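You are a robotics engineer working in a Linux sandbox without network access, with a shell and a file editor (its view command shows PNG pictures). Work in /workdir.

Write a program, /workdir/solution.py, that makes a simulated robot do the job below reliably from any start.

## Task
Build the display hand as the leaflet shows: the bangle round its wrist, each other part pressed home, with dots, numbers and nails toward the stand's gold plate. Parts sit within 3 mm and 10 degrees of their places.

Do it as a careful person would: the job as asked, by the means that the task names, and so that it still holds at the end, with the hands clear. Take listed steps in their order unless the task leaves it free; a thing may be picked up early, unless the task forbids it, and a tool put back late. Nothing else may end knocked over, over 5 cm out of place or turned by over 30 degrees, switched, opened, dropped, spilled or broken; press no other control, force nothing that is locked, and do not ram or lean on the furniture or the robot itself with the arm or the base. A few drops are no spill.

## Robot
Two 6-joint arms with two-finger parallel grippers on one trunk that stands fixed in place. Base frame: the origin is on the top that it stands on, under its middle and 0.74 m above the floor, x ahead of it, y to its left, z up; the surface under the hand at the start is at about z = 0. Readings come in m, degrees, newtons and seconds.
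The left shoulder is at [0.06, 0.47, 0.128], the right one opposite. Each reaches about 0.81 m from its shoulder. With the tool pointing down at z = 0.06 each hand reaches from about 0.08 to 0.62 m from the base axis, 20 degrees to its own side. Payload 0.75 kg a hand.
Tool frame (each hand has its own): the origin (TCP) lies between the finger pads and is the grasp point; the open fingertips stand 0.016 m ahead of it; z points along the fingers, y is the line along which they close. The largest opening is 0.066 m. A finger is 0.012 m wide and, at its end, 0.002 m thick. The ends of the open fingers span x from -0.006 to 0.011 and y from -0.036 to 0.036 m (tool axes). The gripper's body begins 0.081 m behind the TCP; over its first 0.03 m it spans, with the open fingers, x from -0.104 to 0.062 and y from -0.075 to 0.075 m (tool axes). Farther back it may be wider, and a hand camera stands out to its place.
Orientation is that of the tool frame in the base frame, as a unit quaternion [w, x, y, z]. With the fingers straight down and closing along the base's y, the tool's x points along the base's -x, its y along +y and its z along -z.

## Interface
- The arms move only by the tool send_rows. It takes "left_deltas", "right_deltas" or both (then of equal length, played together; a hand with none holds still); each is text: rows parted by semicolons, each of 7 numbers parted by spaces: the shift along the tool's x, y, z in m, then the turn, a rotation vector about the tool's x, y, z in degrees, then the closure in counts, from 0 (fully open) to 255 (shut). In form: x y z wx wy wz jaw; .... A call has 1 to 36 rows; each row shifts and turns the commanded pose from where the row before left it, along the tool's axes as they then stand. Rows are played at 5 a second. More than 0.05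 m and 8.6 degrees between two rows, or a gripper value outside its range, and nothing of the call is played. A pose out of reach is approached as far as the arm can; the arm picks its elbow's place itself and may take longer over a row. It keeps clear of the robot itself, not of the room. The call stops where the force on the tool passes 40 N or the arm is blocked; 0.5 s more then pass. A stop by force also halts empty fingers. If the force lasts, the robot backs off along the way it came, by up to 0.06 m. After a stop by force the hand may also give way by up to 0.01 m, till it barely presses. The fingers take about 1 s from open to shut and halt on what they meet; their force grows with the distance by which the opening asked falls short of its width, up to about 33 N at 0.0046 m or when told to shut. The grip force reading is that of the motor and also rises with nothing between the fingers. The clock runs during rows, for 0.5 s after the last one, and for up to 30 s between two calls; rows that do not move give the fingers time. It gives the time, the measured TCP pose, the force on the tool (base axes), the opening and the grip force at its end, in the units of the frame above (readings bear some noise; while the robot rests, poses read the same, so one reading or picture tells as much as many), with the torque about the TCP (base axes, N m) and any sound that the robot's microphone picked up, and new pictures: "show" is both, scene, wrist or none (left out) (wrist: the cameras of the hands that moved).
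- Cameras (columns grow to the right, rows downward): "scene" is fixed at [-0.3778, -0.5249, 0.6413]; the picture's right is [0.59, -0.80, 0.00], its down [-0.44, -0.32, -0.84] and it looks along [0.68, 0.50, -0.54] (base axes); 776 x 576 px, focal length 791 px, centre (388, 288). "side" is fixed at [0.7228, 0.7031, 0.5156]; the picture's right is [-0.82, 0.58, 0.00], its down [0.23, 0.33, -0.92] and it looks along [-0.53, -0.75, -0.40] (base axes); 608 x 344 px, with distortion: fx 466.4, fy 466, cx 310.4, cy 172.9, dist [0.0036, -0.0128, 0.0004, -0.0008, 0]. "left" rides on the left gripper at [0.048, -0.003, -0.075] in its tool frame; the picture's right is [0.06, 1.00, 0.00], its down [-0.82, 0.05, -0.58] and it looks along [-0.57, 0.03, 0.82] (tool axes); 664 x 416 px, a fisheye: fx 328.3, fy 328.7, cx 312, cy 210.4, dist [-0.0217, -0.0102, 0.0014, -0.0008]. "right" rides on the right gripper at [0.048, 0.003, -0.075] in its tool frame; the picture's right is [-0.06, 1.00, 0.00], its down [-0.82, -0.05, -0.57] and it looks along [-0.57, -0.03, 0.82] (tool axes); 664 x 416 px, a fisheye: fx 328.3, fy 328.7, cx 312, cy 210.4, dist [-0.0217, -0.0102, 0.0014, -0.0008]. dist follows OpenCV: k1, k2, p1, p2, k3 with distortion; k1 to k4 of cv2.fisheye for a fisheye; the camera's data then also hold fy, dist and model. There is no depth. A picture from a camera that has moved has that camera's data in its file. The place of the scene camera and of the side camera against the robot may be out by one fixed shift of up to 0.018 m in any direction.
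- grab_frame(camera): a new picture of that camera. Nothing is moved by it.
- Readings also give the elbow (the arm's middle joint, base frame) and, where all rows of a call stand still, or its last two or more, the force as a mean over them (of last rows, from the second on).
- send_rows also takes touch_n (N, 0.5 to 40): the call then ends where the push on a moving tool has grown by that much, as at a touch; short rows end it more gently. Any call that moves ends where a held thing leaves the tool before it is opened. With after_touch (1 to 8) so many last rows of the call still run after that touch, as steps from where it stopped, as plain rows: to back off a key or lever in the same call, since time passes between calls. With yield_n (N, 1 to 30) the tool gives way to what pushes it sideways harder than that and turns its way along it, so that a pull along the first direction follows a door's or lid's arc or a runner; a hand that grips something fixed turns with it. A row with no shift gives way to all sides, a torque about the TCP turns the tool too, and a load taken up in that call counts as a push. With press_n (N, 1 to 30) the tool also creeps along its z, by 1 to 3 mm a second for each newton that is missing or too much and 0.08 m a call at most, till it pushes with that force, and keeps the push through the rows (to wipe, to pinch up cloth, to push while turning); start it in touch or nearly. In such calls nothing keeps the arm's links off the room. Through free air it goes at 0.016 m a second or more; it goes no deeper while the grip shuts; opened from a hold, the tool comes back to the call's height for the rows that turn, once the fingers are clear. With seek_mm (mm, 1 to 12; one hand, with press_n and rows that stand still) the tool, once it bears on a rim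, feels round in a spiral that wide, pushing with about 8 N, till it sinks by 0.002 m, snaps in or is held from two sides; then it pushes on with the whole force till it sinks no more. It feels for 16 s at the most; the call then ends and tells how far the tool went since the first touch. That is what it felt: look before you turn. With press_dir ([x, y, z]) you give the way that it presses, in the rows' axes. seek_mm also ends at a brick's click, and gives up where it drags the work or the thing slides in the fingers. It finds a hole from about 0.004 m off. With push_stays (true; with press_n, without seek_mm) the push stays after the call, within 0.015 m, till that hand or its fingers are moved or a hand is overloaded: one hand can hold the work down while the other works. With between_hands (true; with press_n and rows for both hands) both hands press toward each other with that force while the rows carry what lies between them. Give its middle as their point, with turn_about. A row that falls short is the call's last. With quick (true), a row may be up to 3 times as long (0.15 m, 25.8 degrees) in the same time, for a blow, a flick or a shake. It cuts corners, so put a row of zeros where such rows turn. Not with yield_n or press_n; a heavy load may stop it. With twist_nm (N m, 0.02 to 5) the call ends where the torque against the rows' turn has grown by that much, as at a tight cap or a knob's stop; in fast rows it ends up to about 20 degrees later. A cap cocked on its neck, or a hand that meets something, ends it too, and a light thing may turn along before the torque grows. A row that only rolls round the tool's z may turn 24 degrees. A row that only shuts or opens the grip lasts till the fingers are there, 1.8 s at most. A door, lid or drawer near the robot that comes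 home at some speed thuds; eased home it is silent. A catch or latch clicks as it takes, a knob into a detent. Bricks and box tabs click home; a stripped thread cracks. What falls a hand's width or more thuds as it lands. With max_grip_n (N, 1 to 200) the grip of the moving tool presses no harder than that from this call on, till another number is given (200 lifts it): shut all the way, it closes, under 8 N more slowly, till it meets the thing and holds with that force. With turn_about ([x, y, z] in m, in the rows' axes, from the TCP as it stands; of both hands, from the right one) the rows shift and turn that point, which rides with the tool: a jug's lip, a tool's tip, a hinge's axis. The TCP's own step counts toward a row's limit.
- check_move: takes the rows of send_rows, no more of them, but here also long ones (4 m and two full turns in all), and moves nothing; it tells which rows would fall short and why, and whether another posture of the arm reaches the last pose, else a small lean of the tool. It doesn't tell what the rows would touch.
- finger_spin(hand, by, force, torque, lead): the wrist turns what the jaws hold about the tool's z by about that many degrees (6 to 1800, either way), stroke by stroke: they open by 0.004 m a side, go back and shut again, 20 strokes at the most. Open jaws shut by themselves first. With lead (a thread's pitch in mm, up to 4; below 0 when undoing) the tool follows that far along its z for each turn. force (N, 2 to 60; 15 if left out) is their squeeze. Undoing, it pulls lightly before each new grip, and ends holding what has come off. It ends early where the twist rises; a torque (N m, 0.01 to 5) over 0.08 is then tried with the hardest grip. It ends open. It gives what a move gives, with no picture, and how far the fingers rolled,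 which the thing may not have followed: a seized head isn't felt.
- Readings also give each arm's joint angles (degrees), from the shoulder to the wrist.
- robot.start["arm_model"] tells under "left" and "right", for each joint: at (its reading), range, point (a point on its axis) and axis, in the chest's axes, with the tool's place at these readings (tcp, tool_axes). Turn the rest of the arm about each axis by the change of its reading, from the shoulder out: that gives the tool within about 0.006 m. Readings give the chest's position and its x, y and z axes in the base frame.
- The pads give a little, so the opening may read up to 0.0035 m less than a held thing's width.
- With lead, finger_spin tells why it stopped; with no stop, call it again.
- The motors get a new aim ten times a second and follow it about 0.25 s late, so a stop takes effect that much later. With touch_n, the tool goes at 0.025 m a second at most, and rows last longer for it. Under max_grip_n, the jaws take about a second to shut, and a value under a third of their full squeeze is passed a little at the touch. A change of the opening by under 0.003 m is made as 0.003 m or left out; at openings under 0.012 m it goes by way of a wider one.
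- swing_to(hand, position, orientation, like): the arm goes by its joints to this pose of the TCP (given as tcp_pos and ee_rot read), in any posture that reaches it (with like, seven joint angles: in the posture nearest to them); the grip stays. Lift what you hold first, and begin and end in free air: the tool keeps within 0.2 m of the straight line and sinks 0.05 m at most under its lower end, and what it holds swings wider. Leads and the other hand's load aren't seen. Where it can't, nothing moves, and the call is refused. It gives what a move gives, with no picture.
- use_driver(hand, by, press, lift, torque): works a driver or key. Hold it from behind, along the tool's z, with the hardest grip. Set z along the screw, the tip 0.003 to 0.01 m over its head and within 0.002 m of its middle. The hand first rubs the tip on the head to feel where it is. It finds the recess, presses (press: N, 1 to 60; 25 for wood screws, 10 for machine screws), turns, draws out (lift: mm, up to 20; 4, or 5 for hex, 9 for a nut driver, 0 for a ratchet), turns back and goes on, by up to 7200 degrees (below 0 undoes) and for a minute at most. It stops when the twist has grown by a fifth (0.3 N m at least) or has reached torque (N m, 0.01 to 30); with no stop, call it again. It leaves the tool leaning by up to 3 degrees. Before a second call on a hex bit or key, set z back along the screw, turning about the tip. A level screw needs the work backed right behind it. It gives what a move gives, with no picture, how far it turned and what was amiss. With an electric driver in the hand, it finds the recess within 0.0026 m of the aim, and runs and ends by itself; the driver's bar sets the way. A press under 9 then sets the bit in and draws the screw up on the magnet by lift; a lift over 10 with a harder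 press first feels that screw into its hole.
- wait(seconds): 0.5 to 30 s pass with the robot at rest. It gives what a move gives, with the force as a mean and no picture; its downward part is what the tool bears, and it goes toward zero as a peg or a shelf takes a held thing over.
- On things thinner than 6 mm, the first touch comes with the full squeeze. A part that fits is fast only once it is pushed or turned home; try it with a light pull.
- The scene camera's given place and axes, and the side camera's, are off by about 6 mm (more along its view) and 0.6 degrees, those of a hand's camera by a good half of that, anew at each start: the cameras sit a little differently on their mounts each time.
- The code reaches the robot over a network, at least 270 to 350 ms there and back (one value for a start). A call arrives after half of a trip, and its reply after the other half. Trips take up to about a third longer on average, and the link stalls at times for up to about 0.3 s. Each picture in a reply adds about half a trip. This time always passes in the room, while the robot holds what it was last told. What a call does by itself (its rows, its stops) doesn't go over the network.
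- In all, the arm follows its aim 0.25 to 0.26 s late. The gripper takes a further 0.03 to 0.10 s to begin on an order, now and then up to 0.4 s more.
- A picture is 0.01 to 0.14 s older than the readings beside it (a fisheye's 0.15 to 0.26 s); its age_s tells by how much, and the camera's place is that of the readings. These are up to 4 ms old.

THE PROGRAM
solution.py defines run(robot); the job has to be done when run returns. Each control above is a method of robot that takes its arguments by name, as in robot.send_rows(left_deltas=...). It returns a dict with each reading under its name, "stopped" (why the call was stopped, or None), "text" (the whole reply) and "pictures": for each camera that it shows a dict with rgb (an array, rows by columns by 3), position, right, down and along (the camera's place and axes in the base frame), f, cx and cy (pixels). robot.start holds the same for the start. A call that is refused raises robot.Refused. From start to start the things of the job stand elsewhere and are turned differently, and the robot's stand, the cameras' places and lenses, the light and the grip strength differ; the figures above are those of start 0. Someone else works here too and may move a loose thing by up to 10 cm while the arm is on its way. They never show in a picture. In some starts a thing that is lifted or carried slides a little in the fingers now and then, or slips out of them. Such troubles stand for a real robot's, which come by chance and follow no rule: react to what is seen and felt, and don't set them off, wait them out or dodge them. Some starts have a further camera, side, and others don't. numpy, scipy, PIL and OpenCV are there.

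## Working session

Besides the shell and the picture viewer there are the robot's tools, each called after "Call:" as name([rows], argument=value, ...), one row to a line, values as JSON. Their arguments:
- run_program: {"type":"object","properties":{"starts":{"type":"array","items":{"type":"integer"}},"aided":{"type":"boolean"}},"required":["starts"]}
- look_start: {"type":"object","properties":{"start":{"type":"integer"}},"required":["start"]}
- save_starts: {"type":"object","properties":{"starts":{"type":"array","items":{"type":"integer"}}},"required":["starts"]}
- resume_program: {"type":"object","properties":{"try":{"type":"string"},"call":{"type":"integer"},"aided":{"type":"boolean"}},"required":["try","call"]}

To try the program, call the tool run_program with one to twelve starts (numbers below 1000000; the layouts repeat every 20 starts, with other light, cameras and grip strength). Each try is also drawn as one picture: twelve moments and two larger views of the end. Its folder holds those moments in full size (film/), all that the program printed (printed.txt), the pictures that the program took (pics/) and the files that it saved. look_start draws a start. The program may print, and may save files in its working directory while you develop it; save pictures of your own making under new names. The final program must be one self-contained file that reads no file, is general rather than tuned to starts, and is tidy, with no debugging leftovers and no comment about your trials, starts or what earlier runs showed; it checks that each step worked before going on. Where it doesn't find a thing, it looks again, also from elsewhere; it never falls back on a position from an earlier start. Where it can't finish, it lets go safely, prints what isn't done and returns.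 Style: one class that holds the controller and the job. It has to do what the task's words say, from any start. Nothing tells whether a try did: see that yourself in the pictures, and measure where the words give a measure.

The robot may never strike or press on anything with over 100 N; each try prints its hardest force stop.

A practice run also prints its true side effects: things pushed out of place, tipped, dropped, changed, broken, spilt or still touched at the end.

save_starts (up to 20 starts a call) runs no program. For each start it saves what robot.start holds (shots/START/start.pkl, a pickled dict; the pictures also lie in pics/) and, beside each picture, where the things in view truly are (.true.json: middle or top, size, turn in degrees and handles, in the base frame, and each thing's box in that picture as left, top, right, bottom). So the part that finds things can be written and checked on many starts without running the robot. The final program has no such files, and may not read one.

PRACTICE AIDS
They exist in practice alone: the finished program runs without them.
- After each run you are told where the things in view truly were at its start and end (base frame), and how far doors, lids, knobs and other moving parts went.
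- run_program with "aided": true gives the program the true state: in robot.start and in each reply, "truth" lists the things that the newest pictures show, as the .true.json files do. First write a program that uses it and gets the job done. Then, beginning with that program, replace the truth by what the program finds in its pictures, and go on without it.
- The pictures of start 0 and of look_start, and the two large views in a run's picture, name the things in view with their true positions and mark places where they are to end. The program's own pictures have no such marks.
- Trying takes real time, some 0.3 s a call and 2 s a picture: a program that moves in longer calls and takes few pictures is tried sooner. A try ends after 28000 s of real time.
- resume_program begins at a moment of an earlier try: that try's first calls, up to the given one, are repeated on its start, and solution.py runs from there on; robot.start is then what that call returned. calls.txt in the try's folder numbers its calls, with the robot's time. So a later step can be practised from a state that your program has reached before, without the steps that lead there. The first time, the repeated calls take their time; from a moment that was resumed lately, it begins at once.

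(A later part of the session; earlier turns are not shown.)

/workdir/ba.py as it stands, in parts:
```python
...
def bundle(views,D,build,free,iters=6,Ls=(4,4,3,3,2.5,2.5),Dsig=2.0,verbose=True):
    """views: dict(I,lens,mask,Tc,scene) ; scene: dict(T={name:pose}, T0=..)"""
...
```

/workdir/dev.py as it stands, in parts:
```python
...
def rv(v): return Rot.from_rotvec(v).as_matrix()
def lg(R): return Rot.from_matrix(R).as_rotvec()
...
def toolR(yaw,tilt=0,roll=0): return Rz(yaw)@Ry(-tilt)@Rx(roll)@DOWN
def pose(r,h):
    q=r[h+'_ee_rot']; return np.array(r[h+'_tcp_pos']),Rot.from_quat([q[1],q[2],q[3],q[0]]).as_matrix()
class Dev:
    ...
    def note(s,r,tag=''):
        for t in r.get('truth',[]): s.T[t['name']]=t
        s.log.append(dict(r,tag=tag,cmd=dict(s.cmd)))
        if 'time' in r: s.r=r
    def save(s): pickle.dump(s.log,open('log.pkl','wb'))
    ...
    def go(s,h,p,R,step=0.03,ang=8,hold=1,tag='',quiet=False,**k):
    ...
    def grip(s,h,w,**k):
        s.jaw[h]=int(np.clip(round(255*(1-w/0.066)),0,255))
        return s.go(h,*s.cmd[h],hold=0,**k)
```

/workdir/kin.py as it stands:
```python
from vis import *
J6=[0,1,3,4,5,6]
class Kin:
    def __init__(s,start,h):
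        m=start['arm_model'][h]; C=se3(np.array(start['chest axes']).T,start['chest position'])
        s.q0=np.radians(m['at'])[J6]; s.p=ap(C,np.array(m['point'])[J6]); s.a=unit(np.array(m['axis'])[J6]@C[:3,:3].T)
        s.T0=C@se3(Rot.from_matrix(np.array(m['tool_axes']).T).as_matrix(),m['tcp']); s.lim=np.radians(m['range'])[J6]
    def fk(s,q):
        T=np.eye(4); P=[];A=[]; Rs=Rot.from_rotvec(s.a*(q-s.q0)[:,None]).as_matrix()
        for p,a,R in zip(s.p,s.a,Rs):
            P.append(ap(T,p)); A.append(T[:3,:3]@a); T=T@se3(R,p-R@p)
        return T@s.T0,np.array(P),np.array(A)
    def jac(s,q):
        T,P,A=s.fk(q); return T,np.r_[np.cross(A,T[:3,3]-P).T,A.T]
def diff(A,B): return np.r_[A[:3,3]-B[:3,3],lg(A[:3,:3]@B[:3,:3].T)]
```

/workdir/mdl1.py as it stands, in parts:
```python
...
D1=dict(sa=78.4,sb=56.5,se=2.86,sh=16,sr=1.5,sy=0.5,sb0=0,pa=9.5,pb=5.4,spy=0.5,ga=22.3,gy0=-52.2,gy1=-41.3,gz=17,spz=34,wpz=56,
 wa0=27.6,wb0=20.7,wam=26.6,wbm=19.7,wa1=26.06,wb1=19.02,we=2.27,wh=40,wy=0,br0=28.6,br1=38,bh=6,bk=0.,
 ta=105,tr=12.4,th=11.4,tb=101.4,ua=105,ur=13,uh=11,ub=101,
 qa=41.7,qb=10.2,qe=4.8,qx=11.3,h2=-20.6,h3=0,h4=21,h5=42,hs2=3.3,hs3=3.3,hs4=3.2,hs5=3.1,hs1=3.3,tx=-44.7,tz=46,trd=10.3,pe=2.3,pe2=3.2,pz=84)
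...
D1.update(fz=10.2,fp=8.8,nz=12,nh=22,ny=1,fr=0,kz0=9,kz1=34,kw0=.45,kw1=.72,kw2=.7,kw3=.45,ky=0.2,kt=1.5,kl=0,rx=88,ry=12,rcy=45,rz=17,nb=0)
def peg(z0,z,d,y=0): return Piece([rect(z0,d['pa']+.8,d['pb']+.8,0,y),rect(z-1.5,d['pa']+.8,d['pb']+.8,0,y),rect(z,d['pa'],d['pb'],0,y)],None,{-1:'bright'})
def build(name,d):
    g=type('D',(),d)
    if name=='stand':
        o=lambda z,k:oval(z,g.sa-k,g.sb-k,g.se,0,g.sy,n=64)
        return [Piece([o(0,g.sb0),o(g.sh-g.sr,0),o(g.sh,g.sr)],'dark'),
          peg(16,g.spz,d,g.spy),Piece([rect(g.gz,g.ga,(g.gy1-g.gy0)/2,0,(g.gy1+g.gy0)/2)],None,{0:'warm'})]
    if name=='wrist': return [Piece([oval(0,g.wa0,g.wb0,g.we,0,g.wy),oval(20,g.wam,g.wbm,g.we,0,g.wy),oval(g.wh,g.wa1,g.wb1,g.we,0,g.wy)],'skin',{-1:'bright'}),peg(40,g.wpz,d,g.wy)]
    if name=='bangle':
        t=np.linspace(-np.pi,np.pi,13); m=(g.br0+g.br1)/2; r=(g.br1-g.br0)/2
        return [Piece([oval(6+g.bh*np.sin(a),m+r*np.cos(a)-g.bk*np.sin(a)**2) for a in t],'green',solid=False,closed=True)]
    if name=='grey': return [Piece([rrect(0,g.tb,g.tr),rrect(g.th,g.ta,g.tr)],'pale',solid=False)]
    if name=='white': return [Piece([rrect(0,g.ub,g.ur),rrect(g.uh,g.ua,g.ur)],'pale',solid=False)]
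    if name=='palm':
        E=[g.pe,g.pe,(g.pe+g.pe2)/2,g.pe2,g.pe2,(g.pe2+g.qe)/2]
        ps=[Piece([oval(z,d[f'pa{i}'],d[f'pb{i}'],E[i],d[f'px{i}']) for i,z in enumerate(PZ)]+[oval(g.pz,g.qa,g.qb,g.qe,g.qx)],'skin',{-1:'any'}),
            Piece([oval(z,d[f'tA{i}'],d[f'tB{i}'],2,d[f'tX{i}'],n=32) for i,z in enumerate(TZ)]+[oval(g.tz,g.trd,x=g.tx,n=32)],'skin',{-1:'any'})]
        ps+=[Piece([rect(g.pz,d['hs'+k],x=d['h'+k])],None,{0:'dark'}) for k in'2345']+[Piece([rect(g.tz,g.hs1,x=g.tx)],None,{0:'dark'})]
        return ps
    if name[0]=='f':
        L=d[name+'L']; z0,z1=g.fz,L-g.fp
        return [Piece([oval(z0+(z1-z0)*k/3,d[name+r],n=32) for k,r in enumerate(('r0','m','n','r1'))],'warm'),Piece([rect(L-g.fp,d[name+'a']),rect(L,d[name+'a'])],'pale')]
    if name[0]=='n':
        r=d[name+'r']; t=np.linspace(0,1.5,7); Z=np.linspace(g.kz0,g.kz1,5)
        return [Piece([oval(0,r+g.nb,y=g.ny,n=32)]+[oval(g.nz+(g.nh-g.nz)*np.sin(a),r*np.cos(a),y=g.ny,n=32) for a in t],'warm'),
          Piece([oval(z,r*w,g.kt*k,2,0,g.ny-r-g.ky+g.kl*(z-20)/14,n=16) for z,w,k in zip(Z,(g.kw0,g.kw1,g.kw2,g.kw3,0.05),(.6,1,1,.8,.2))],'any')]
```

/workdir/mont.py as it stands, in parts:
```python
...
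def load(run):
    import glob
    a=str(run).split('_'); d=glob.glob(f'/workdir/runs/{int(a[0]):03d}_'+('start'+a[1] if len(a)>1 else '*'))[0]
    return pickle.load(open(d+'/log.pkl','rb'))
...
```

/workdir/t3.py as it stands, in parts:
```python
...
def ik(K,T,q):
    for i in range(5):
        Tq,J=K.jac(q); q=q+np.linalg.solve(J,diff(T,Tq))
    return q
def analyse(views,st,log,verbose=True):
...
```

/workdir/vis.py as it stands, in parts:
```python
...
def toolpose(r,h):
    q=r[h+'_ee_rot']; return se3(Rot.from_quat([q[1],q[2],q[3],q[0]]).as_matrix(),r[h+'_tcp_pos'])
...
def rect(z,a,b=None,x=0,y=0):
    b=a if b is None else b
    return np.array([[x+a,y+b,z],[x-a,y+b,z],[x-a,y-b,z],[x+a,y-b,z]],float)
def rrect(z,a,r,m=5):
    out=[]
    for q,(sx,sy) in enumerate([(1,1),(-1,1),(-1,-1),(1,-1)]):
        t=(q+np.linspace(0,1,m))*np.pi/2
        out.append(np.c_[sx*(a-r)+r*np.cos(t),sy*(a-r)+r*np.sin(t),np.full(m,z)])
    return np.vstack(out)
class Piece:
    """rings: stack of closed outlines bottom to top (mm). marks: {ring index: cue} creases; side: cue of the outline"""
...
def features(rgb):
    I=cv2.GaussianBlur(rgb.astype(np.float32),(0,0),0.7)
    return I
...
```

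View /workdir/v/m.png

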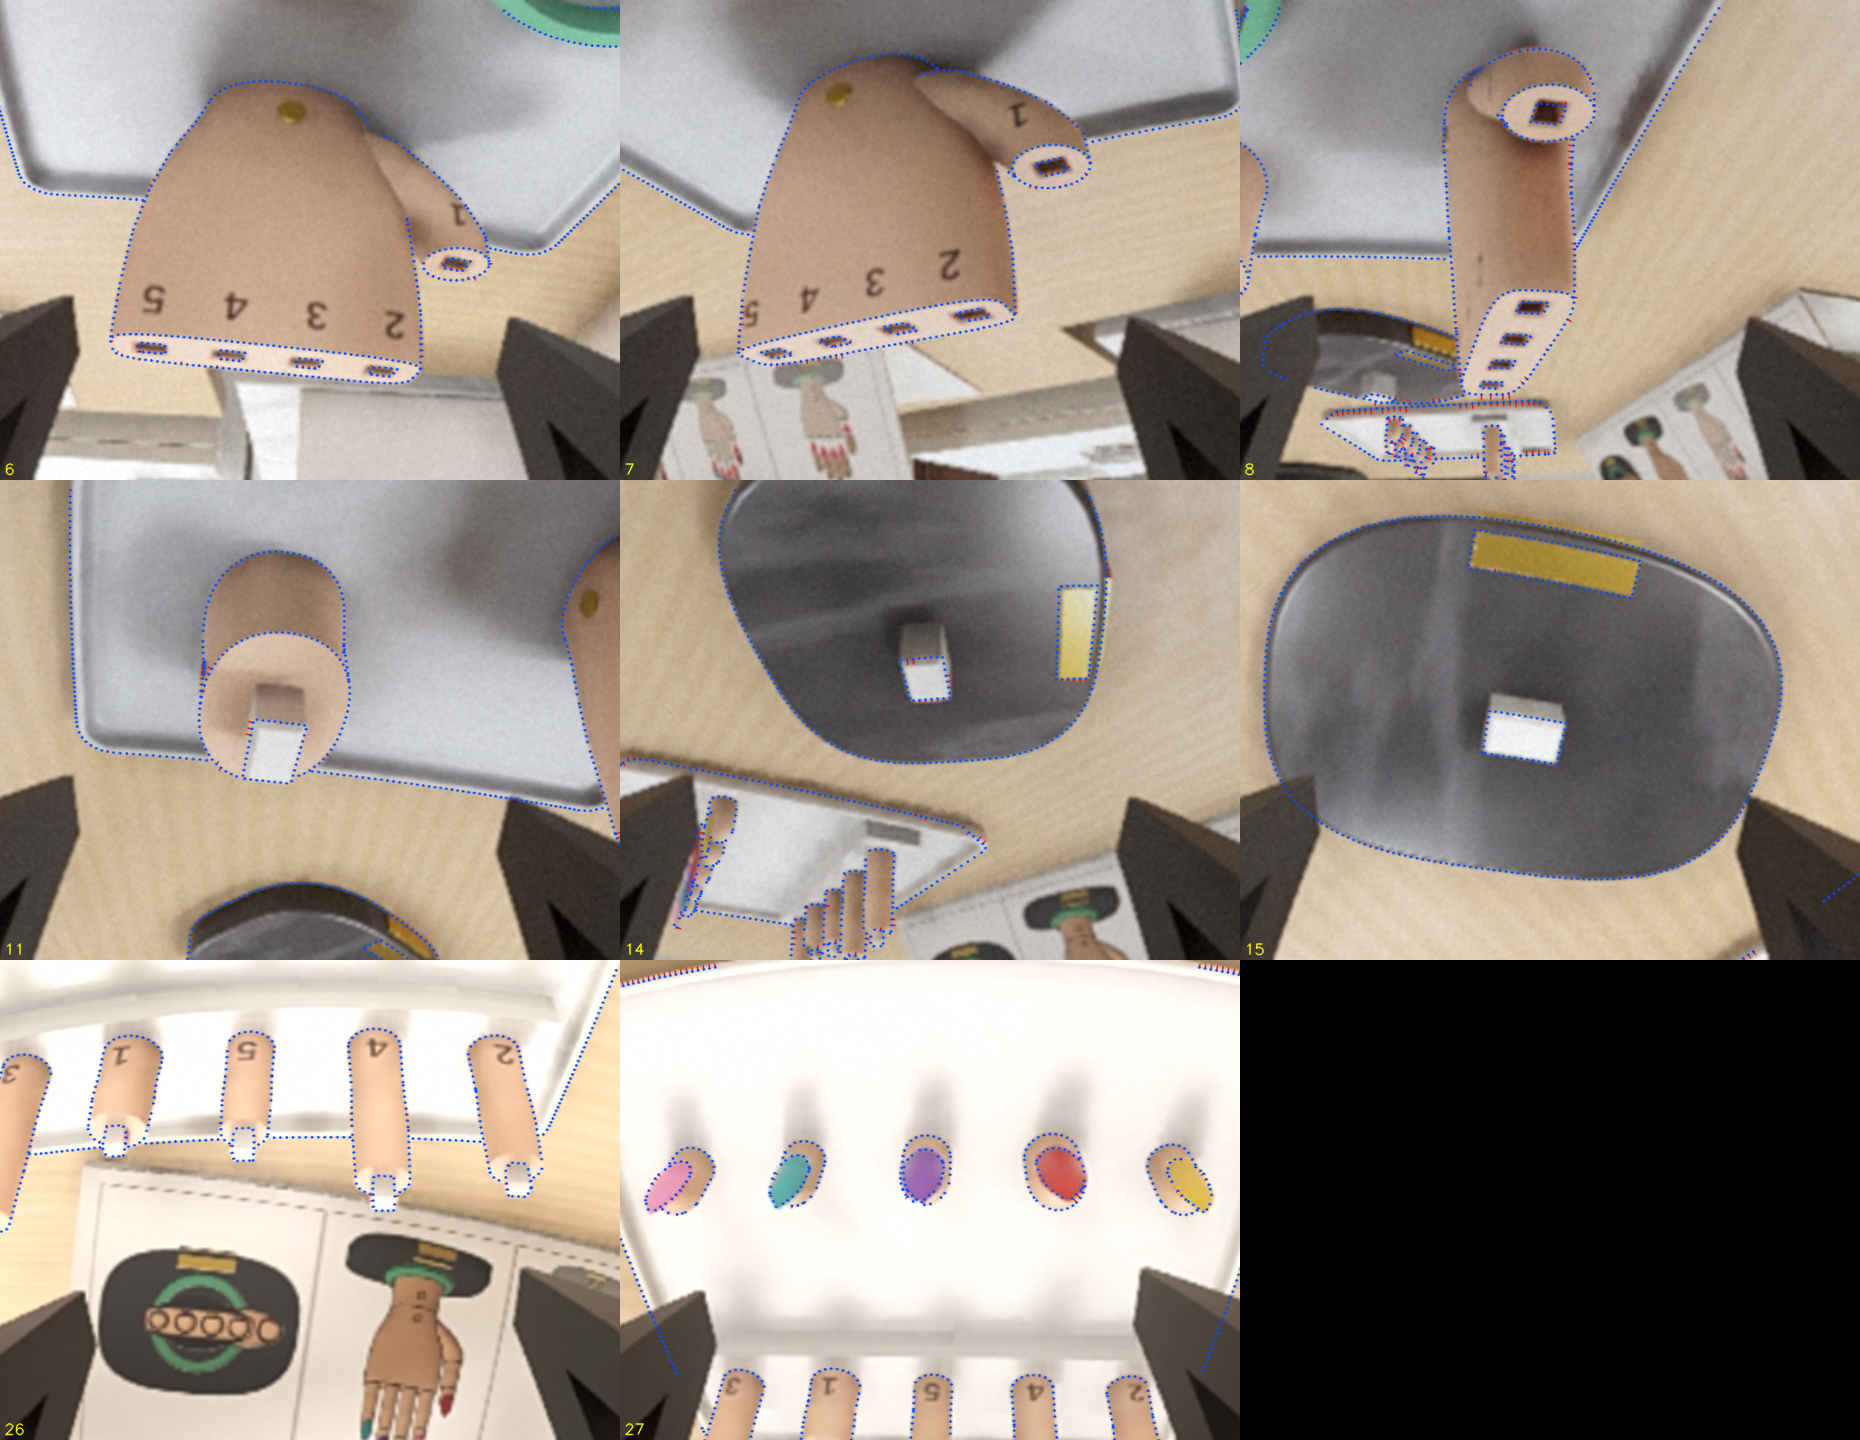

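```bash
cd /workdir && python3 - <<'EOF'
s=open('mdl1.py').read()
s=s.replace("def peg(z0,z,d,y=0): return Piece([rect(z0,d['pa']+.8,d['pb']+.8,0,y),rect(z-1.5,d['pa']+.8,d['pb']+.8,0,y),rect(z,d['pa'],d['pb'],0,y)],None,{-1:'bright'})",
"""def peg(z0,z,d,y=0):
    p=Piece([rect(z0,d['pA'],d['pB'],0,y),rect(z-d['pch'],d['pA'],d['pB'],0,y),rect(z,d['pa'],d['pb'],0,y)],'bright',foot=''); p.sil[12:16]=''; return p
D1.update(pA=10.8,pB=6.8,pch=2,hz=1)""")
s=s.replace("""[Piece([rrect(0,g.tb,g.tr),rrect(g.th,g.ta,g.tr)],'pale',solid=False)]""","[tray(g.th,g.ta,g.tr)]").replace("""[Piece([rrect(0,g.ub,g.ur),rrect(g.uh,g.ua,g.ur)],'pale',solid=False)]""","[tray(g.uh,g.ua,g.ur)]")
s=s.replace("def build(","""def tray(h,a,r):
    p=Piece([rrect(0,a-3,r),rrect(h,a,r)],'pale',solid=False,foot=''); p.sil[40:]=''; return p
def build(""")
s=s.replace("rect(g.pz,d['hs'+k]","rect(g.pz-g.hz,d['hs'+k]").replace("rect(g.tz,g.hs1","rect(g.tz-g.hz,g.hs1")
open('mdl1.py','w').write(s)
EOF
cat > ba2.py <<'EOF'
from ba import *
import mdl1,t3
views,D=pickle.load(open('ba5.pkl','rb'))
D={**mdl1.D1,**D}; D.update(spz=34,wpz=56,pa=9.8,pb=5.8)
for v in views: v['I']=features(v['p']['rgb'])
free=[k for k in D if k not in('ta','ua','sa','fr','rx','ry','rcy','rz','tb','ub','spz','wpz')]
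D=bundle(views,D,mdl1.build,free,Ls=(4,4,3,3,2.5,2.5))
for v in views: v.pop('I')
pickle.dump((views,D),open('ba6.pkl','wb'))
EOF
python3 ba2.py; cat > t4.py <<'EOF'
from t3 import *
views,D=pickle.load(open('ba6.pkl','rb'))
for run in(4,'5_1','5_9','5_14','5_17'):
    log=load(run); print(run); analyse([v for v in views if v['run']==run],log[0],log,False)
EOF
sed -i "s/for keys in(.*/for keys in(['mount','off'],['mount','off','base'],['mount','off','base','flex'],['mount','off','base','flex','dir'],['mount','off','base','flex','sin']):/" t3.py; python3 t4.py | cut -c1-200 | sed "s/'mount', 'off'//"
```

```text
4 mad 0.242
4 mad 0.244
3 mad 0.236
3 mad 0.234
2.5 mad 0.229
2.5 mad 0.228
sb=56.02(0.02) se=2.95(0.00) sh=16.58(0.09) sr=1.47(0.11) sy=0.96(0.06) sb0=0.81(0.02) pa=8.88(0.08) pb=5.08(0.06) spy=0.95(0.06) ga=22.51(0.03) gy0=-51.45(0.06) gy1=-40.26(0.06) gz=17.82(0.04) wa0=27.80(0.05) wb0=20.95(0.04) wam=25.94(0.10) wbm=19.20(0.05) wa1=26.19(0.04) wb1=19.10(0.03) we=2.25(0.01) wh=39.76(0.04) wy=0.08(0.06) br0=29.49(0.05) br1=38.22(0.02) bh=6.14(0.05) bk=2.49(0.06) tr=12.42(0.19) th=11.16(0.04) ur=12.17(0.19) uh=11.62(0.06) qa=41.96(0.04) qb=10.20(0.02) qe=4.74(0.05) qx=11.64(0.10) h2=-21.10(0.11) h3=-0.12(0.11) h4=20.82(0.12) h5=42.55(0.12) hs2=2.95(0.03) hs3=2.94(0.04) hs4=2.92(0.04) hs5=3.26(0.04) hs1=3.32(0.04) tx=-44.53(0.10) tz=45.67(0.05) trd=10.33(0.02) pe=2.33(0.03) pe2=2.81(0.04) pz=83.64(0.04) pa0=25.68(0.12) pb0=19.04(0.05) px0=11.45(0.11) pa1=29.71(0.20) pb1=18.83(0.08) px1=10.86(0.16) pa2=40.62(0.25) pb2=17.69(0.06) px2=5.71(0.22) pa3=38.94(0.10) pb3=16.00(0.07) px3=11.16(0.12) pa4=41.13(0.07) pb4=14.35(0.09) px4=11.57(0.11) pa5=42.04(0.05) pb5=12.52(0.04) px5=11.34(0.10) tA0=14.25(1.19) tB0=14.19(0.20) tX0=-15.63(0.92) tA1=16.50(0.79) tB1=14.95(0.10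) tX1=-23.46(0.62) tA2=16.98(0.57) tB2=14.04(0.09) tX2=-31.72(0.52) tA3=13.93(0.24) tB3=11.88(0.07) tX3=-40.56(0.23) f1r0=9.34(0.03) f1r1=8.47(0.04) f1m=8.91(0.05) f1n=9.18(0.05) n1r=8.30(0.04) f1L=48.76(0.11) f1a=2.45(0.04) f2r0=7.95(0.04) f2r1=7.37(0.06) f2m=7.64(0.04) f2n=7.96(0.05) n2r=7.22(0.04) f2L=62.51(0.09) f2a=2.57(0.04) f3r0=8.29(0.04) f3r1=7.56(0.05) f3m=7.96(0.04) f3n=8.17(0.04) n3r=7.35(0.04) f3L=75.66(0.10) f3a=2.51(0.04) f4r0=7.78(0.04) f4r1=7.06(0.05) f4m=7.42(0.04) f4n=7.68(0.04) n4r=6.96(0.04) f4L=68.61(0.09) f4a=2.56(0.03) f5r0=7.03(0.04) f5r1=6.41(0.05) f5m=6.74(0.05) f5n=6.92(0.05) n5r=6.33(0.04) f5L=52.54(0.11) f5a=2.55(0.04) fz=10.94(0.07) fp=7.51(0.07) nz=12.12(0.27) nh=22.50(0.13) ny=0.64(0.05) kz0=8.17(0.16) kz1=33.75(0.11) kw0=0.41(0.02) kw1=0.79(0.01) kw2=0.74(0.01) kw3=0.58(0.01) ky=-1.49(0.05) kt=2.05(0.04) kl=-0.18(0.05) nb=-0.11(0.05) pA=10.16(0.06) pB=6.15(0.04) pch=1.67(0.12) hz=0.55(0.04)
4
left [] rms [0.65 0.91 0.66 0.08 0.23 0.08] loo [0.76 1.07 0.69 0.09 0.24 0.08]
left [, 'base'] rms [0.41 0.21 0.27 0.07 0.16 0.07] loo [0.47 0.25 0.31 0.08 0.17 0.08]
left [, 'base', 'flex'] rms [0.36 0.21 0.28 0.06 0.15 0.08] loo [0.44 0.26 0.34 0.07 0.16 0.09]
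left [, 'base', 'flex', 'dir'] rms [0.36 0.21 0.29 0.06 0.15 0.07] loo [0.44 0.28 0.36 0.07 0.17 0.09]
left [, 'base', 'flex', 'sin'] rms [0.34 0.2  0.26 0.05 0.14 0.07] loo [0.4  0.29 0.34 0.07 0.17 0.1 ]
right [] rms [0.77 0.75 0.55 0.13 0.2  0.1 ] loo [0.95 0.92 0.67 0.15 0.23 0.11]
right [, 'base'] rms [0.26 0.17 0.26 0.06 0.07 0.08] loo [0.38 0.23 0.31 0.07 0.08 0.1 ]
right [, 'base', 'flex'] rms [0.27 0.17 0.23 0.06 0.07 0.08] loo [0.41 0.24 0.31 0.08 0.08 0.1 ]
right [, 'base', 'flex', 'dir'] rms [0.24 0.15 0.2  0.05 0.07 0.07] loo [0.4  0.24 0.31 0.08 0.1  0.09]
right [, 'base', 'flex', 'sin'] rms [0.25 0.19 0.19 0.05 0.08 0.08] loo [0.4  0.35 0.26 0.07 0.1  0.13]
5_1
left [] rms [1.03 1.1  1.1  0.17 0.35 0.13] loo [1.21 1.4  1.22 0.2  0.37 0.13]
left [, 'base'] rms [0.29 0.27 0.31 0.09 0.15 0.09] loo [0.42 0.35 0.34 0.11 0.17 0.11]
left [, 'base', 'flex'] rms [0.26 0.29 0.3  0.09 0.14 0.09] loo [0.47 0.38 0.35 0.15 0.16 0.11]
left [, 'base', 'flex', 'dir'] rms [0.28 0.28 0.29 0.09 0.13 0.07] loo [0.55 0.43 0.38 0.14 0.15 0.09]
left [, 'base', 'flex', 'sin'] rms [0.26 0.26 0.24 0.07 0.13 0.07] loo [0.53 0.36 0.35 0.13 0.16 0.11]
right [] rms [1.48 1.44 1.19 0.11 0.17 0.1 ] loo [1.87 1.86 1.38 0.12 0.19 0.1 ]
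right [, 'base'] rms [0.27 0.22 0.27 0.04 0.07 0.06] loo [0.38 0.33 0.34 0.05 0.08 0.08]
right [, 'base', 'flex'] rms [0.27 0.22 0.25 0.04 0.07 0.06] loo [0.4  0.39 0.33 0.06 0.08 0.08]
right [, 'base', 'flex', 'dir'] rms [0.28 0.2  0.22 0.04 0.06 0.06] loo [0.51 0.39 0.36 0.08 0.08 0.08]
right [, 'base', 'flex', 'sin'] rms [0.23 0.2  0.26 0.03 0.07 0.05] loo [0.38 0.46 0.38 0.06 0.09 0.08]
5_9
left [] rms [1.03 1.38 0.97 0.1  0.29 0.15] loo [1.23 1.65 1.11 0.11 0.31 0.16]
left [, 'base'] rms [0.42 0.35 0.43 0.09 0.21 0.09] loo [0.47 0.41 0.47 0.1  0.23 0.1 ]
left [, 'base', 'flex'] rms [0.43 0.34 0.43 0.09 0.21 0.09] loo [0.48 0.4  0.48 0.11 0.23 0.1 ]
left [, 'base', 'flex', 'dir'] rms [0.48 0.31 0.41 0.09 0.19 0.09] loo [0.6  0.38 0.49 0.12 0.21 0.11]
left [, 'base', 'flex', 'sin'] rms [0.45 0.31 0.33 0.08 0.21 0.08] loo [0.54 0.46 0.39 0.11 0.24 0.11]
right [] rms [1.29 0.65 1.03 0.17 0.21 0.1 ] loo [1.54 0.83 1.16 0.22 0.22 0.11]
right [, 'base'] rms [0.28 0.26 0.28 0.04 0.07 0.06] loo [0.44 0.38 0.38 0.04 0.09 0.07]
right [, 'base', 'flex'] rms [0.31 0.24 0.26 0.03 0.08 0.05] loo [0.49 0.38 0.4  0.05 0.1  0.06]
right [, 'base', 'flex', 'dir'] rms [0.26 0.21 0.2  0.04 0.08 0.05] loo [0.42 0.39 0.35 0.07 0.1  0.07]
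right [, 'base', 'flex', 'sin'] rms [0.23 0.16 0.21 0.04 0.07 0.05] loo [0.46 0.28 0.38 0.05 0.07 0.06]
5_14
left [] rms [1.17 1.11 0.92 0.13 0.3  0.09] loo [1.32 1.32 1.01 0.15 0.32 0.1 ]
left [, 'base'] rms [0.42 0.23 0.21 0.06 0.11 0.06] loo [0.52 0.3  0.25 0.07 0.13 0.06]
left [, 'base', 'flex'] rms [0.38 0.23 0.18 0.07 0.1  0.06] loo [0.47 0.29 0.23 0.09 0.13 0.07]
left [, 'base', 'flex', 'dir'] rms [0.38 0.22 0.19 0.07 0.1  0.06] loo [0.47 0.29 0.26 0.1  0.13 0.08]
left [, 'base', 'flex', 'sin'] rms [0.36 0.2  0.16 0.06 0.11 0.06] loo [0.48 0.34 0.27 0.1  0.13 0.09]
right [] rms [0.7  0.61 0.4  0.1  0.13 0.07] loo [0.93 0.7  0.41 0.12 0.16 0.07]
right [, 'base'] rms [0.3  0.24 0.2  0.04 0.1  0.05] loo [0.4  0.31 0.25 0.04 0.12 0.05]
right [, 'base', 'flex'] rms [0.3  0.24 0.22 0.04 0.1  0.04] loo [0.44 0.32 0.3  0.05 0.11 0.05]
right [, 'base', 'flex', 'dir'] rms [0.28 0.21 0.21 0.04 0.11 0.05] loo [0.43 0.3  0.31 0.05 0.12 0.06]
right [, 'base', 'flex', 'sin'] rms [0.25 0.22 0.16 0.03 0.09 0.04] loo [0.38 0.33 0.22 0.05 0.12 0.07]
5_17
left [] rms [1.08 1.38 1.14 0.15 0.32 0.1 ] loo [1.3  1.65 1.26 0.16 0.34 0.1 ]
left [, 'base'] rms [0.43 0.25 0.33 0.07 0.18 0.07] loo [0.48 0.33 0.37 0.08 0.2  0.08]
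left [, 'base', 'flex'] rms [0.37 0.26 0.32 0.07 0.16 0.07] loo [0.44 0.36 0.37 0.1  0.18 0.08]
left [, 'base', 'flex', 'dir'] rms [0.37 0.24 0.32 0.07 0.16 0.07] loo [0.45 0.38 0.38 0.1  0.18 0.09]
left [, 'base', 'flex', 'sin'] rms [0.38 0.22 0.3  0.06 0.16 0.04] loo [0.47 0.42 0.49 0.11 0.19 0.07]
right [] rms [0.77 0.98 0.85 0.12 0.19 0.13] loo [0.83 1.21 0.96 0.14 0.19 0.14]
right [, 'base'] rms [0.26 0.17 0.24 0.06 0.09 0.06] loo [0.33 0.22 0.3  0.07 0.1  0.07]
right [, 'base', 'flex'] rms [0.24 0.19 0.21 0.05 0.09 0.05] loo [0.31 0.24 0.3  0.06 0.1  0.06]
right [, 'base', 'flex', 'dir'] rms [0.24 0.19 0.2  0.05 0.09 0.05] loo [0.33 0.26 0.3  0.06 0.1  0.06]
right [, 'base', 'flex', 'sin'] rms [0.22 0.16 0.18 0.05 0.09 0.05] loo [0.27 0.21 0.31 0.05 0.11 0.06]
```

```bash
cd /workdir && cat > solution.py <<'EOF'
import sys; sys.path.insert(0,'/workdir')
from dev import *
from kin import Kin,diff,se3,J6
def run(robot):
    d=Dev(robot); h='right'; K=Kin(robot.start,h); rng=np.random.default_rng(0)
    def swing(p,R,tag):
        q=Rot.from_matrix(R).as_quat()
        r=robot.swing_to(hand=h,position=list(p),orientation=[q[3],*q[:3]],like=d.r[h+'_joint angles']); d.cmd[h]=(np.array(p),R); d.note(r,tag)
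        pm,Rm=pose(r,h); print(tag,r['time'],np.round((pm-p)*1000,1),np.round(np.degrees(lg(Rm@R.T)),1),r[h+'_wrist_force'],r['stopped'])
        return r
    try:
        d.go('left',[0.3,0.35,0.22],toolR(0))
        print(swing([0.27,-0.25,0.2],toolR(60),'swing')['text'][-400:])
        swing([0.27,-0.25,0.195],toolR(60),'swing')
        swing([0.272,-0.25,0.195],toolR(60),'swing')
        for p0,R0 in(([0.27,-0.25,0.14],toolR(80)),([0.24,-0.02,0.19],toolR(60,20))):
            d.go(h,p0,R0,tag='big')
            for i in range(22):
                s=[0.015,0.003][i%2]
                d.go(h,p0+rng.normal(size=3)*s,rv(rng.normal(size=3)*s*3)@R0,tag='rnd',quiet=True,hold=1)
                if i%4==0: d.go(h,*d.cmd[h],tag='still',quiet=True,hold=2)
        d.grip(h,0)
        p=np.array([0.14,-0.15,0.03]); R=toolR(60)
        d.go(h,p+[0,0,0.12],R); d.go(h,p,R,show='wrist',tag='pre')
        r=d.go(h,p-[0,0,0.03],R,step=0.002,touch_n=4,tag='touch',show='wrist'); print(r['text'][:300],r['right_tcp_pos'])
        r=d.go(h,*d.cmd[h],hold=3,tag='still'); print(r['right_tcp_pos'])
        for i in range(4):
            r=d.go(h,d.cmd[h][0]-[0,0,0.003],R,hold=2,tag='push',show='wrist'); print(r['right_tcp_pos'])
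        r=d.go(h,d.cmd[h][0]+[0,0,0.012],R,hold=2,tag='back'); print(r['right_tcp_pos'])
        r=d.go(h,*d.cmd[h],hold=8,press_n=20,tag='press',show='wrist'); print(r['text'],r['right_tcp_pos'])
        r=d.go(h,*d.cmd[h],hold=3,tag='still'); print(r['right_tcp_pos'])
        r=d.go(h,d.cmd[h][0]+[0,0,0.03],R,hold=2,tag='up'); print(r['right_tcp_pos'])
    finally: d.save()
EOF
```

```text
(no output)
```

Call:
run_program(starts=[3])

```text
start 3: the program ran to its end; ended at 112 s after 75 calls; force stops 1, the hardest at 46 N; side effects: none; picture: runs/006_start3/film.png
truly, at the start (base frame, m): hand stand middle [0.206, -0.018, 0.017], turned 3.0 degrees; jade bangle middle [0.213, 0.292, 0.01], turned -86.0 degrees; wrist piece middle [0.22, 0.193, 0.032], turned -86.0 degrees; palm piece middle [0.321, 0.251, 0.046], turned -86.0 degrees; thumb piece middle [0.324, -0.287, 0.031], turned -91.0 degrees; index finger piece middle [0.325, -0.176, 0.038], turned -91.0 degrees; middle finger piece middle [0.324, -0.324, 0.044], turned -91.0 degrees; ring finger piece middle [0.325, -0.213, 0.041], turned -91.0 degrees; little finger piece middle [0.324, -0.25, 0.033], turned -91.0 degrees; red nail tip middle [0.234, -0.213, 0.021], turned -91.0 degrees; pink nail tip middle [0.233, -0.324, 0.021], turned -91.0 degrees; gold nail tip middle [0.234, -0.176, 0.021], turned -91.0 degrees; purple nail tip middle [0.234, -0.25, 0.021], turned -91.0 degrees; teal nail tip middle [0.233, -0.287, 0.021], turned -91.0 degrees; white finger tray middle [0.274, -0.25, 0.009], turned -91.0 degrees; grey hand part tray middle [0.261, 0.248, 0.006], turned -86.0 degrees
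truly, at the end (base frame, m): hand stand middle [0.206, -0.018, 0.017], turned 3.0 degrees; jade bangle middle [0.213, 0.292, 0.01], turned -86.0 degrees; wrist piece middle [0.22, 0.193, 0.032], turned -86.0 degrees; palm piece middle [0.321, 0.251, 0.046], turned -86.0 degrees; thumb piece middle [0.324, -0.287, 0.031], turned -91.0 degrees; index finger piece middle [0.325, -0.176, 0.038], turned -91.0 degrees; middle finger piece middle [0.324, -0.324, 0.044], turned -91.0 degrees; ring finger piece middle [0.325, -0.213, 0.041], turned -91.0 degrees; little finger piece middle [0.324, -0.25, 0.033], turned -91.0 degrees; red nail tip middle [0.234, -0.213, 0.021], turned -91.0 degrees; pink nail tip middle [0.233, -0.324, 0.021], turned -91.0 degrees; gold nail tip middle [0.234, -0.176, 0.021], turned -91.0 degrees; purple nail tip middle [0.234, -0.25, 0.021], turned -91.0 degrees; teal nail tip middle [0.233, -0.287, 0.021], turned -91.0 degrees; white finger tray middle [0.274, -0.25, 0.009], turned -91.0 degrees; grey hand part tray middle [0.261, 0.248, 0.006], turned -86.0 degrees
: [0.3011, 0.349, 0.2192]
left_ee_rot: [-0.001, 0.001, 1.0, -0.004]
left_wrist_force: [0.5, -0.8, 0.1]
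left_torque: [0.11, 0.02, 0.0]
left_width: 0.0659
left_finger_force: 0.0
left_joint angles: [26.3, -16.9, 0.0, 109.5, 0.5, 87.4, 26.1]
left_elbow: [0.0331, 0.4829, 0.4319]
ri [0.1398, -0.1506, 0.018]
still right 98.6 err [-0.1 -0.6 18. ] [-0.4  0.2  0.1] F [1.3, 5.3, 1.8] w 0.0 None
[0.1399, -0.1506, 0.018]
push right 100.0 err [-0.2 -0.6 21. ] [-0.4  0.2  0.1] F [0.7, 2.9, 8.7] w 0.0 None
[0.1398, -0.1506, 0.018]
push right 101.6 err [-0.2 -0.6 24. ] [-0.2  0.1  0.1] F [-1.4, -5.5, 15.1] w 0.0 None
[0.1398, -0.1506, 0.018]
push right 103.2 err [-0.2 -0.6 27. ] [-0.2  0.1  0.1] F [-2.3, -6.4, 19.0] w 0.0 None
[0.1398, -0.1506, 0.018]
push right 104.8 err [-0.2 -0.6 30. ] [-0.2  0.1  0.2] F [-2.6, -9.8, 34.0] w 0.0 None
[0.1398, -0.1506, 0.018]
back right 106.4 err [-0.8 -2.7 17.9] [-0.8  0.3  0.1] F [-0.1, -0.4, 0.0] w 0.0 None
[0.1392, -0.1527, 0.0179]
press right 108.1 err [ 0.2 -3.6 17.8] [-0.8  0.3  0.2] F [0.2, -2.1, 0.9] w 0.0 stopped in row 4 (right hand): the force on the tool passed its limit at 46 N (the readings are from after the stop); the commanded pose is now the measured one
time: 108.1
left_tcp_pos: [0.3011, 0.349, 0.2192]
left_ee_rot: [-0.001, 0.001, 1.0, -0.004]
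left_wrist_force: [0.7, -0.8, 0.4]
left_mean force: [0.77, -0.61, 0.47]
left_torque: [0.08, 0.03, 0.0]
left_width: 0.0659
left_finger_force: 0.1
left_joint angles: [26.3, -16.9, 0.0, 109.5, 0.5, 87.4, 26.1]
left_elbow: [0.0331, 0.4829, 0.4319]
right_tcp_pos: [0.1402, -0.1536, 0.0178]
right_ee_rot: [-0.006, -0.501, 0.865, -0.005]
right_wrist_force: [0.2, -2.1, 0.9]
right_mean force: [-1.45, -4.97, 15.1]
right_torque: [-0.13, -0.04, 0.07]
right_width: 0.0
right_finger_force: 0.1
right_joint angles: [75.7, 8.7, 0.0, 122.6, 0.1, 49.7, 15.4]
right_elbow: [0.086, -0.3689, 0.4158]
right joints allow a turn about the tool's z of: [160.0, -190.0]
chest position: [-0.0001, 0.0002, 0.1279]
chest axes: [[1.0, 0.0, 0.0], [0.0, 1.0, 0.0], [0.0, 0.0, 1.0]]
stops so far: 1, the hardest at 46 N
stopped in row 4 (right hand): the force on the tool passed its limit at 46 N (the readings are from after the stop); the commanded pose is now the measured one [0.1402, -0.1536, 0.0178]
still right 110.0 err [ 0.2 -3.1 17.8] [-0.7  0.4  0.1] F [1.0, -1.0, 0.8] w 0.0 None
[0.1402, -0.1531, 0.0178]
up right 111.4 err [-0.9 -6.1 11.1] [-1.8  0.6  0.2] F [0.4, 0.2, -4.9] w 0.0 None
[0.1391, -0.1561, 0.0411]
```

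```bash
cd /workdir && cut -c1-200 runs/006_start3/printed.txt | grep -v '^left_\|^chest'; cat > t5.py <<'EOF'
from t3 import *
log=load(6); h='right'; K=Kin(log[0],h); qp=None
def qmeas(r):
    q0=np.radians(r[h+'_joint angles'])[J6]; T,J=K.jac(q0); e=diff(toolpose(r,h),T); W=np.array([1/4e-5]*3+[1/6e-4]*3)
    return q0+np.linalg.lstsq(np.vstack([J*W[:,None],np.eye(6)/5e-4]),np.r_[e*W,np.zeros(6)],rcond=None)[0]
for r in log[2:62]:
    q=qmeas(r); qc=ik(K,se3(r['cmd'][h][1],r['cmd'][h][0]),q); J=K.jac(q)[1]; tau=J.T@np.r_[r[h+'_wrist_force'],r[h+'_torque']]
    if qp is not None: print(r['tag'][:3],'dq',np.degrees(q-qp).round(1),'lag',np.degrees(qc-q),'tau',tau)
    qp=q
EOF
python3 t5.py | sed -n '1,16p;33,46p'
```

```text
 left 3.1 err [ 1.3 -1.1 -0.8] [-0.5  0.1  0. ] F [4.5, -1.7, 0.9] w 0.0659 None
swing 4.8 [ 1.1  0.1 -6.1] [-0.9  0.8 -0.4] [4.0, 4.6, 2.0] None
cp_pos: [0.2711, -0.2499, 0.1939]
right_ee_rot: [-0.01, -0.497, 0.868, -0.003]
right_wrist_force: [4.0, 4.6, 2.0]
right_torque: [-0.09, 0.12, -0.01]
right_width: 0.0659
right_finger_force: 0.0
right_joint angles: [46.2, -9.1, 0.0, 106.7, 0.0, 83.5, -13.5]
right_elbow: [0.0679, -0.4621, 0.4342]
swing 5.9 [ 1.2  0.3 -4.7] [-0.7  0.7 -0.3] [3.8, 3.9, 1.7] None
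swing 7.0 [-0.9  0.4 -5.5] [-0.6  0.6 -0.1] [2.5, 2.9, 1.3] None
big right 8.7 err [-0.1 -0.7  0. ] [-0.1  0.1 -0.6] F [0.5, 0.7, 2.8] w 0.0659 None
big right 50.2 err [-0.8 -2.9 -8.2] [-1.3  0.5  0.2] F [-1.5, -2.3, -0.1] w 0.0659 None
 right 90.0 err [-0.1 -3.6 -9. ] [-1.3  0.4 -0.2] F [-3.1, -6.8, -3.1] w 0.0 None
 right 92.2 err [ 0.4  0.4 -6.3] [-1.2 -0.2  0.3] F [2.4, 6.4, 0.2] w 0.0 None
pre right 94.0 err [-0.8 -0.7  0.2] [-0.4  0.   0.1] F [-0.6, 0.7, 3.1] w 0.0 None
touch right 96.8 err [-0.2 -0.6 18. ] [-0.4  0.2  0.1] F [1.1, 3.7, 1.3] w 0.0 stopped in row 8 (right hand): the force on the tool changed by as much as was asked; the commanded pose now lies on the 
time: 96.8
ri [0.1398, -0.1506, 0.018]
still right 98.6 err [-0.1 -0.6 18. ] [-0.4  0.2  0.1] F [1.3, 5.3, 1.8] w 0.0 None
[0.1399, -0.1506, 0.018]
push right 100.0 err [-0.2 -0.6 21. ] [-0.4  0.2  0.1] F [0.7, 2.9, 8.7] w 0.0 None
[0.1398, -0.1506, 0.018]
push right 101.6 err [-0.2 -0.6 24. ] [-0.2  0.1  0.1] F [-1.4, -5.5, 15.1] w 0.0 None
[0.1398, -0.1506, 0.018]
push right 103.2 err [-0.2 -0.6 27. ] [-0.2  0.1  0.1] F [-2.3, -6.4, 19.0] w 0.0 None
[0.1398, -0.1506, 0.018]
push right 104.8 err [-0.2 -0.6 30. ] [-0.2  0.1  0.2] F [-2.6, -9.8, 34.0] w 0.0 None
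[0.1398, -0.1506, 0.018]
back right 106.4 err [-0.8 -2.7 17.9] [-0.8  0.3  0.1] F [-0.1, -0.4, 0.0] w 0.0 None
[0.1392, -0.1527, 0.0179]
press right 108.1 err [ 0.2 -3.6 17.8] [-0.8  0.3  0.2] F [0.2, -2.1, 0.9] w 0.0 stopped in row 4 (right hand): the force on the tool passed its limit at 46 N (the readings are from after the stop); t
time: 108.1
right_tcp_pos: [0.1402, -0.1536, 0.0178]
right_ee_rot: [-0.006, -0.501, 0.865, -0.005]
right_wrist_force: [0.2, -2.1, 0.9]
right_mean force: [-1.45, -4.97, 15.1]
right_torque: [-0.13, -0.04, 0.07]
right_width: 0.0
right_finger_force: 0.1
right_joint angles: [75.7, 8.7, 0.0, 122.6, 0.1, 49.7, 15.4]
right_elbow: [0.086, -0.3689, 0.4158]
right joints allow a turn about the tool's z of: [160.0, -190.0]
stops so far: 1, the hardest at 46 N
stopped in row 4 (right hand): the force on the tool passed its limit at 46 N (the readings are from after the stop); the commanded pose is now the measured one [0.1402, -0.1536, 0.0178]
still right 110.0 err [ 0.2 -3.1 17.8] [-0.7  0.4  0.1] F [1.0, -1.0, 0.8] w 0.0 None
[0.1402, -0.1531, 0.0178]
up right 111.4 err [-0.9 -6.1 11.1] [-1.8  0.6  0.2] F [0.4, 0.2, -4.9] w 0.0 None
[0.1391, -0.1561, 0.0411]
swi dq [ 0.  -0.   0.7 -0.  -0.9 -0.1] lag [ 0.12 -0.91  0.02  0.   -0.03 -0.19] tau [-0.02 -0.03 -1.68  0.03 -0.93  0.01]
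swi dq [ 0.  -0.   0.2  0.  -0.2 -0.2] lag [-0.17 -0.62 -0.42 -0.    0.21 -0.29] tau [ 0.06 -0.03 -1.18  0.05 -0.63 -0.  ]
big dq [  0.    1.4   8.2  -0.  -10.4 -19.6] lag [ 0.08  0.01 -0.01 -0.01 -0.14 -0.44] tau [ 0.02 -0.7  -0.91  0.05 -0.03  0.02]
rnd dq [-0.  -0.2 -0.  -0.6  0.5 -1.2] lag [ 0.09 -1.13 -0.53 -0.28  0.02  0.12] tau [ 0.1   0.79 -0.23  0.14 -0.62  0.03]
sti dq [-0.  -0.  -0.   0.  -0.  -0.1] lag [ 0.1  -1.13 -0.53 -0.29  0.02  0.19] tau [ 0.01  0.62 -0.37  0.08 -0.62  0.02]
rnd dq [ 0.1  1.5 -0.1 -0.  -0.7  1.2] lag [ 0.29 -0.16 -0.76 -0.14 -0.04  0.17] tau [-0.2   0.6   2.2  -0.05  0.97  0.03]
rnd dq [ 6.1 -3.3  6.9 -1.6 -3.   7. ] lag [ 0.29 -1.08  0.11 -0.25 -0.2   0.69] tau [ 0.11 -0.49 -2.42  0.07 -1.09 -0.01]
rnd dq [-5.5  2.2 -6.1  2.1  2.3 -7.1] lag [-0.49 -0.11 -0.81  0.3  -0.04 -0.47] tau [ 0.07  0.84  2.42 -0.07  0.98 -0.06]
rnd dq [-0.3  3.  -1.1 -2.4 -0.   0. ] lag [-0.32 -0.07 -0.87 -0.19 -0.28 -0.02] tau [-0.02  0.47  2.11  0.13  1.23  0.01]
sti dq [-0.  0. -0.  0.  0. -0.] lag [-0.32 -0.08 -0.85 -0.19 -0.31 -0.01] tau [0.3  0.4  2.23 0.37 1.34 0.06]
rnd dq [-0.1 -2.5  0.8  2.5  0.6 -0.3] lag [-0.07 -1.27  0.22  0.26 -0.05 -0.15] tau [ 0.1  -0.06 -1.89  0.   -1.26 -0.04]
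rnd dq [ 0.5 -4.9  2.7  0.3 -2.4 -3. ] lag [ 0.14 -1.31  0.19  0.09 -0.35 -0.22] tau [-0.11 -0.09 -2.24 -0.07 -1.27  0.01]
rnd dq [-1.1  5.3 -3.4  0.1  3.2  1.2] lag [-0.15  0.02 -1.11  0.04  0.25  0.1 ] tau [ 0.24  0.41  2.    0.12  0.91 -0.03]
rnd dq [ 0.6  6.1 -7.7 -2.5  3.3  1. ] lag [ 0.09 -0.18 -1.03 -0.18  0.25 -0.04] tau [-0.03  0.5   2.31  0.12  1.1   0.02]
sti dq [ 0. -0. -0.  0.  0.  0.] lag [ 0.08 -0.17 -1.01 -0.18  0.25 -0.04] tau [-0.02  0.84  2.67  0.12  1.15  0.01]
rnd dq [ 0.6 -6.9  8.6  1.5 -4.2  1.9] lag [-0.02 -1.26  0.07  0.34 -0.2   0.09] tau [ 0.06 -0.25 -2.32 -0.09 -1.22 -0.06]
rnd dq [-1.8  3.3 -4.4  5.8  0.1 -5.3] lag [-0.19 -0.37 -0.73  0.52 -0.3  -0.47] tau [ 0.    0.59  2.56 -0.16  1.67 -0.06]
sti dq [ 0.  0. -0.  0. -0.  0.] lag [-0.19 -0.38 -0.72  0.52 -0.29 -0.48] tau [ 0.38  0.65  2.51  0.04  1.64 -0.01]
rnd dq [ 2.7 -1.9  3.4 -5.7 -0.2  6.2] lag [ 0.15 -1.7  -0.04 -0.31  0.13  0.19] tau [ 0.15  0.09 -2.59  0.04 -1.99 -0.  ]
rnd dq [-1.2 -0.2  6.1 -1.  -6.1 -3.6] lag [-0.03 -1.75  0.13 -0.5  -0.32  0.23] tau [ 0.31 -0.53 -2.59  0.08 -1.53  0.01]
rnd dq [ 0.4 -0.  -4.7  0.3  6.   3.7] lag [ 0.31 -1.36 -1.02 -0.12  0.03  0.44] tau [ 0.05  1.49  1.27 -0.02  0.22 -0.05]
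rnd dq [ 0.   3.1 -4.1 -0.4  6.  -0.4] lag [-0.15 -0.24 -1.08 -0.25  0.03 -0.04] tau [-0.11  0.95  2.87  0.04  1.64  0.03]
sti dq [0. 0. 0. 0. 0. 0.] lag [-0.15 -0.24 -1.08 -0.25  0.03 -0.04] tau [0.01 1.27 2.96 0.13 1.57 0.02]
rnd dq [-0.  -3.2  2.2  0.7 -4.3  0.3] lag [ 0.26 -1.75  0.12 -0.25 -0.54  0.35] tau [-0.1  -0.17 -2.59 -0.08 -1.75 -0.  ]
rnd dq [-3.4  3.5 -8.1  3.7  4.2 -5.5] lag [-0.14 -0.25 -1.2   0.3   0.18 -0.37] tau [-0.04  0.91  2.91 -0.08  1.81 -0.03]
rnd dq [ 3.2 -3.7 10.6 -4.3 -7.7  5.1] lag [ 0.23 -1.64 -0.13 -0.33 -0.13  0.16] tau [ 0.36 -0.09 -2.56  0.14 -1.73  0.04]
rnd dq [-0.  -2.8  0.9  0.1  2.4 -1.7] lag [ 0.14 -1.69  0.03 -0.23  0.01 -0.03] tau [-0.3  -0.03 -2.37 -0.24 -1.81 -0.  ]
sti dq [-0.   0.  -0.  -0.   0.1 -0. ] lag [ 0.14 -1.7   0.05 -0.23 -0.05 -0.02] tau [-0.09  0.15 -2.69 -0.09 -2.13  0.03]
rnd dq [ 0.9  2.5 -2.9 -1.2  0.   3.2] lag [ 0.17 -0.38 -0.75  0.05 -0.22  0.07] tau [-0.18  0.75  2.67  0.11  1.58  0.02]
rnd dq [-2.  -1.1  4.8 -0.2 -8.  -0.8] lag [ 0.03 -1.75  0.2  -0.28 -0.56  0.37] tau [ 0.38  0.31 -2.34  0.01 -1.67 -0.02]
```

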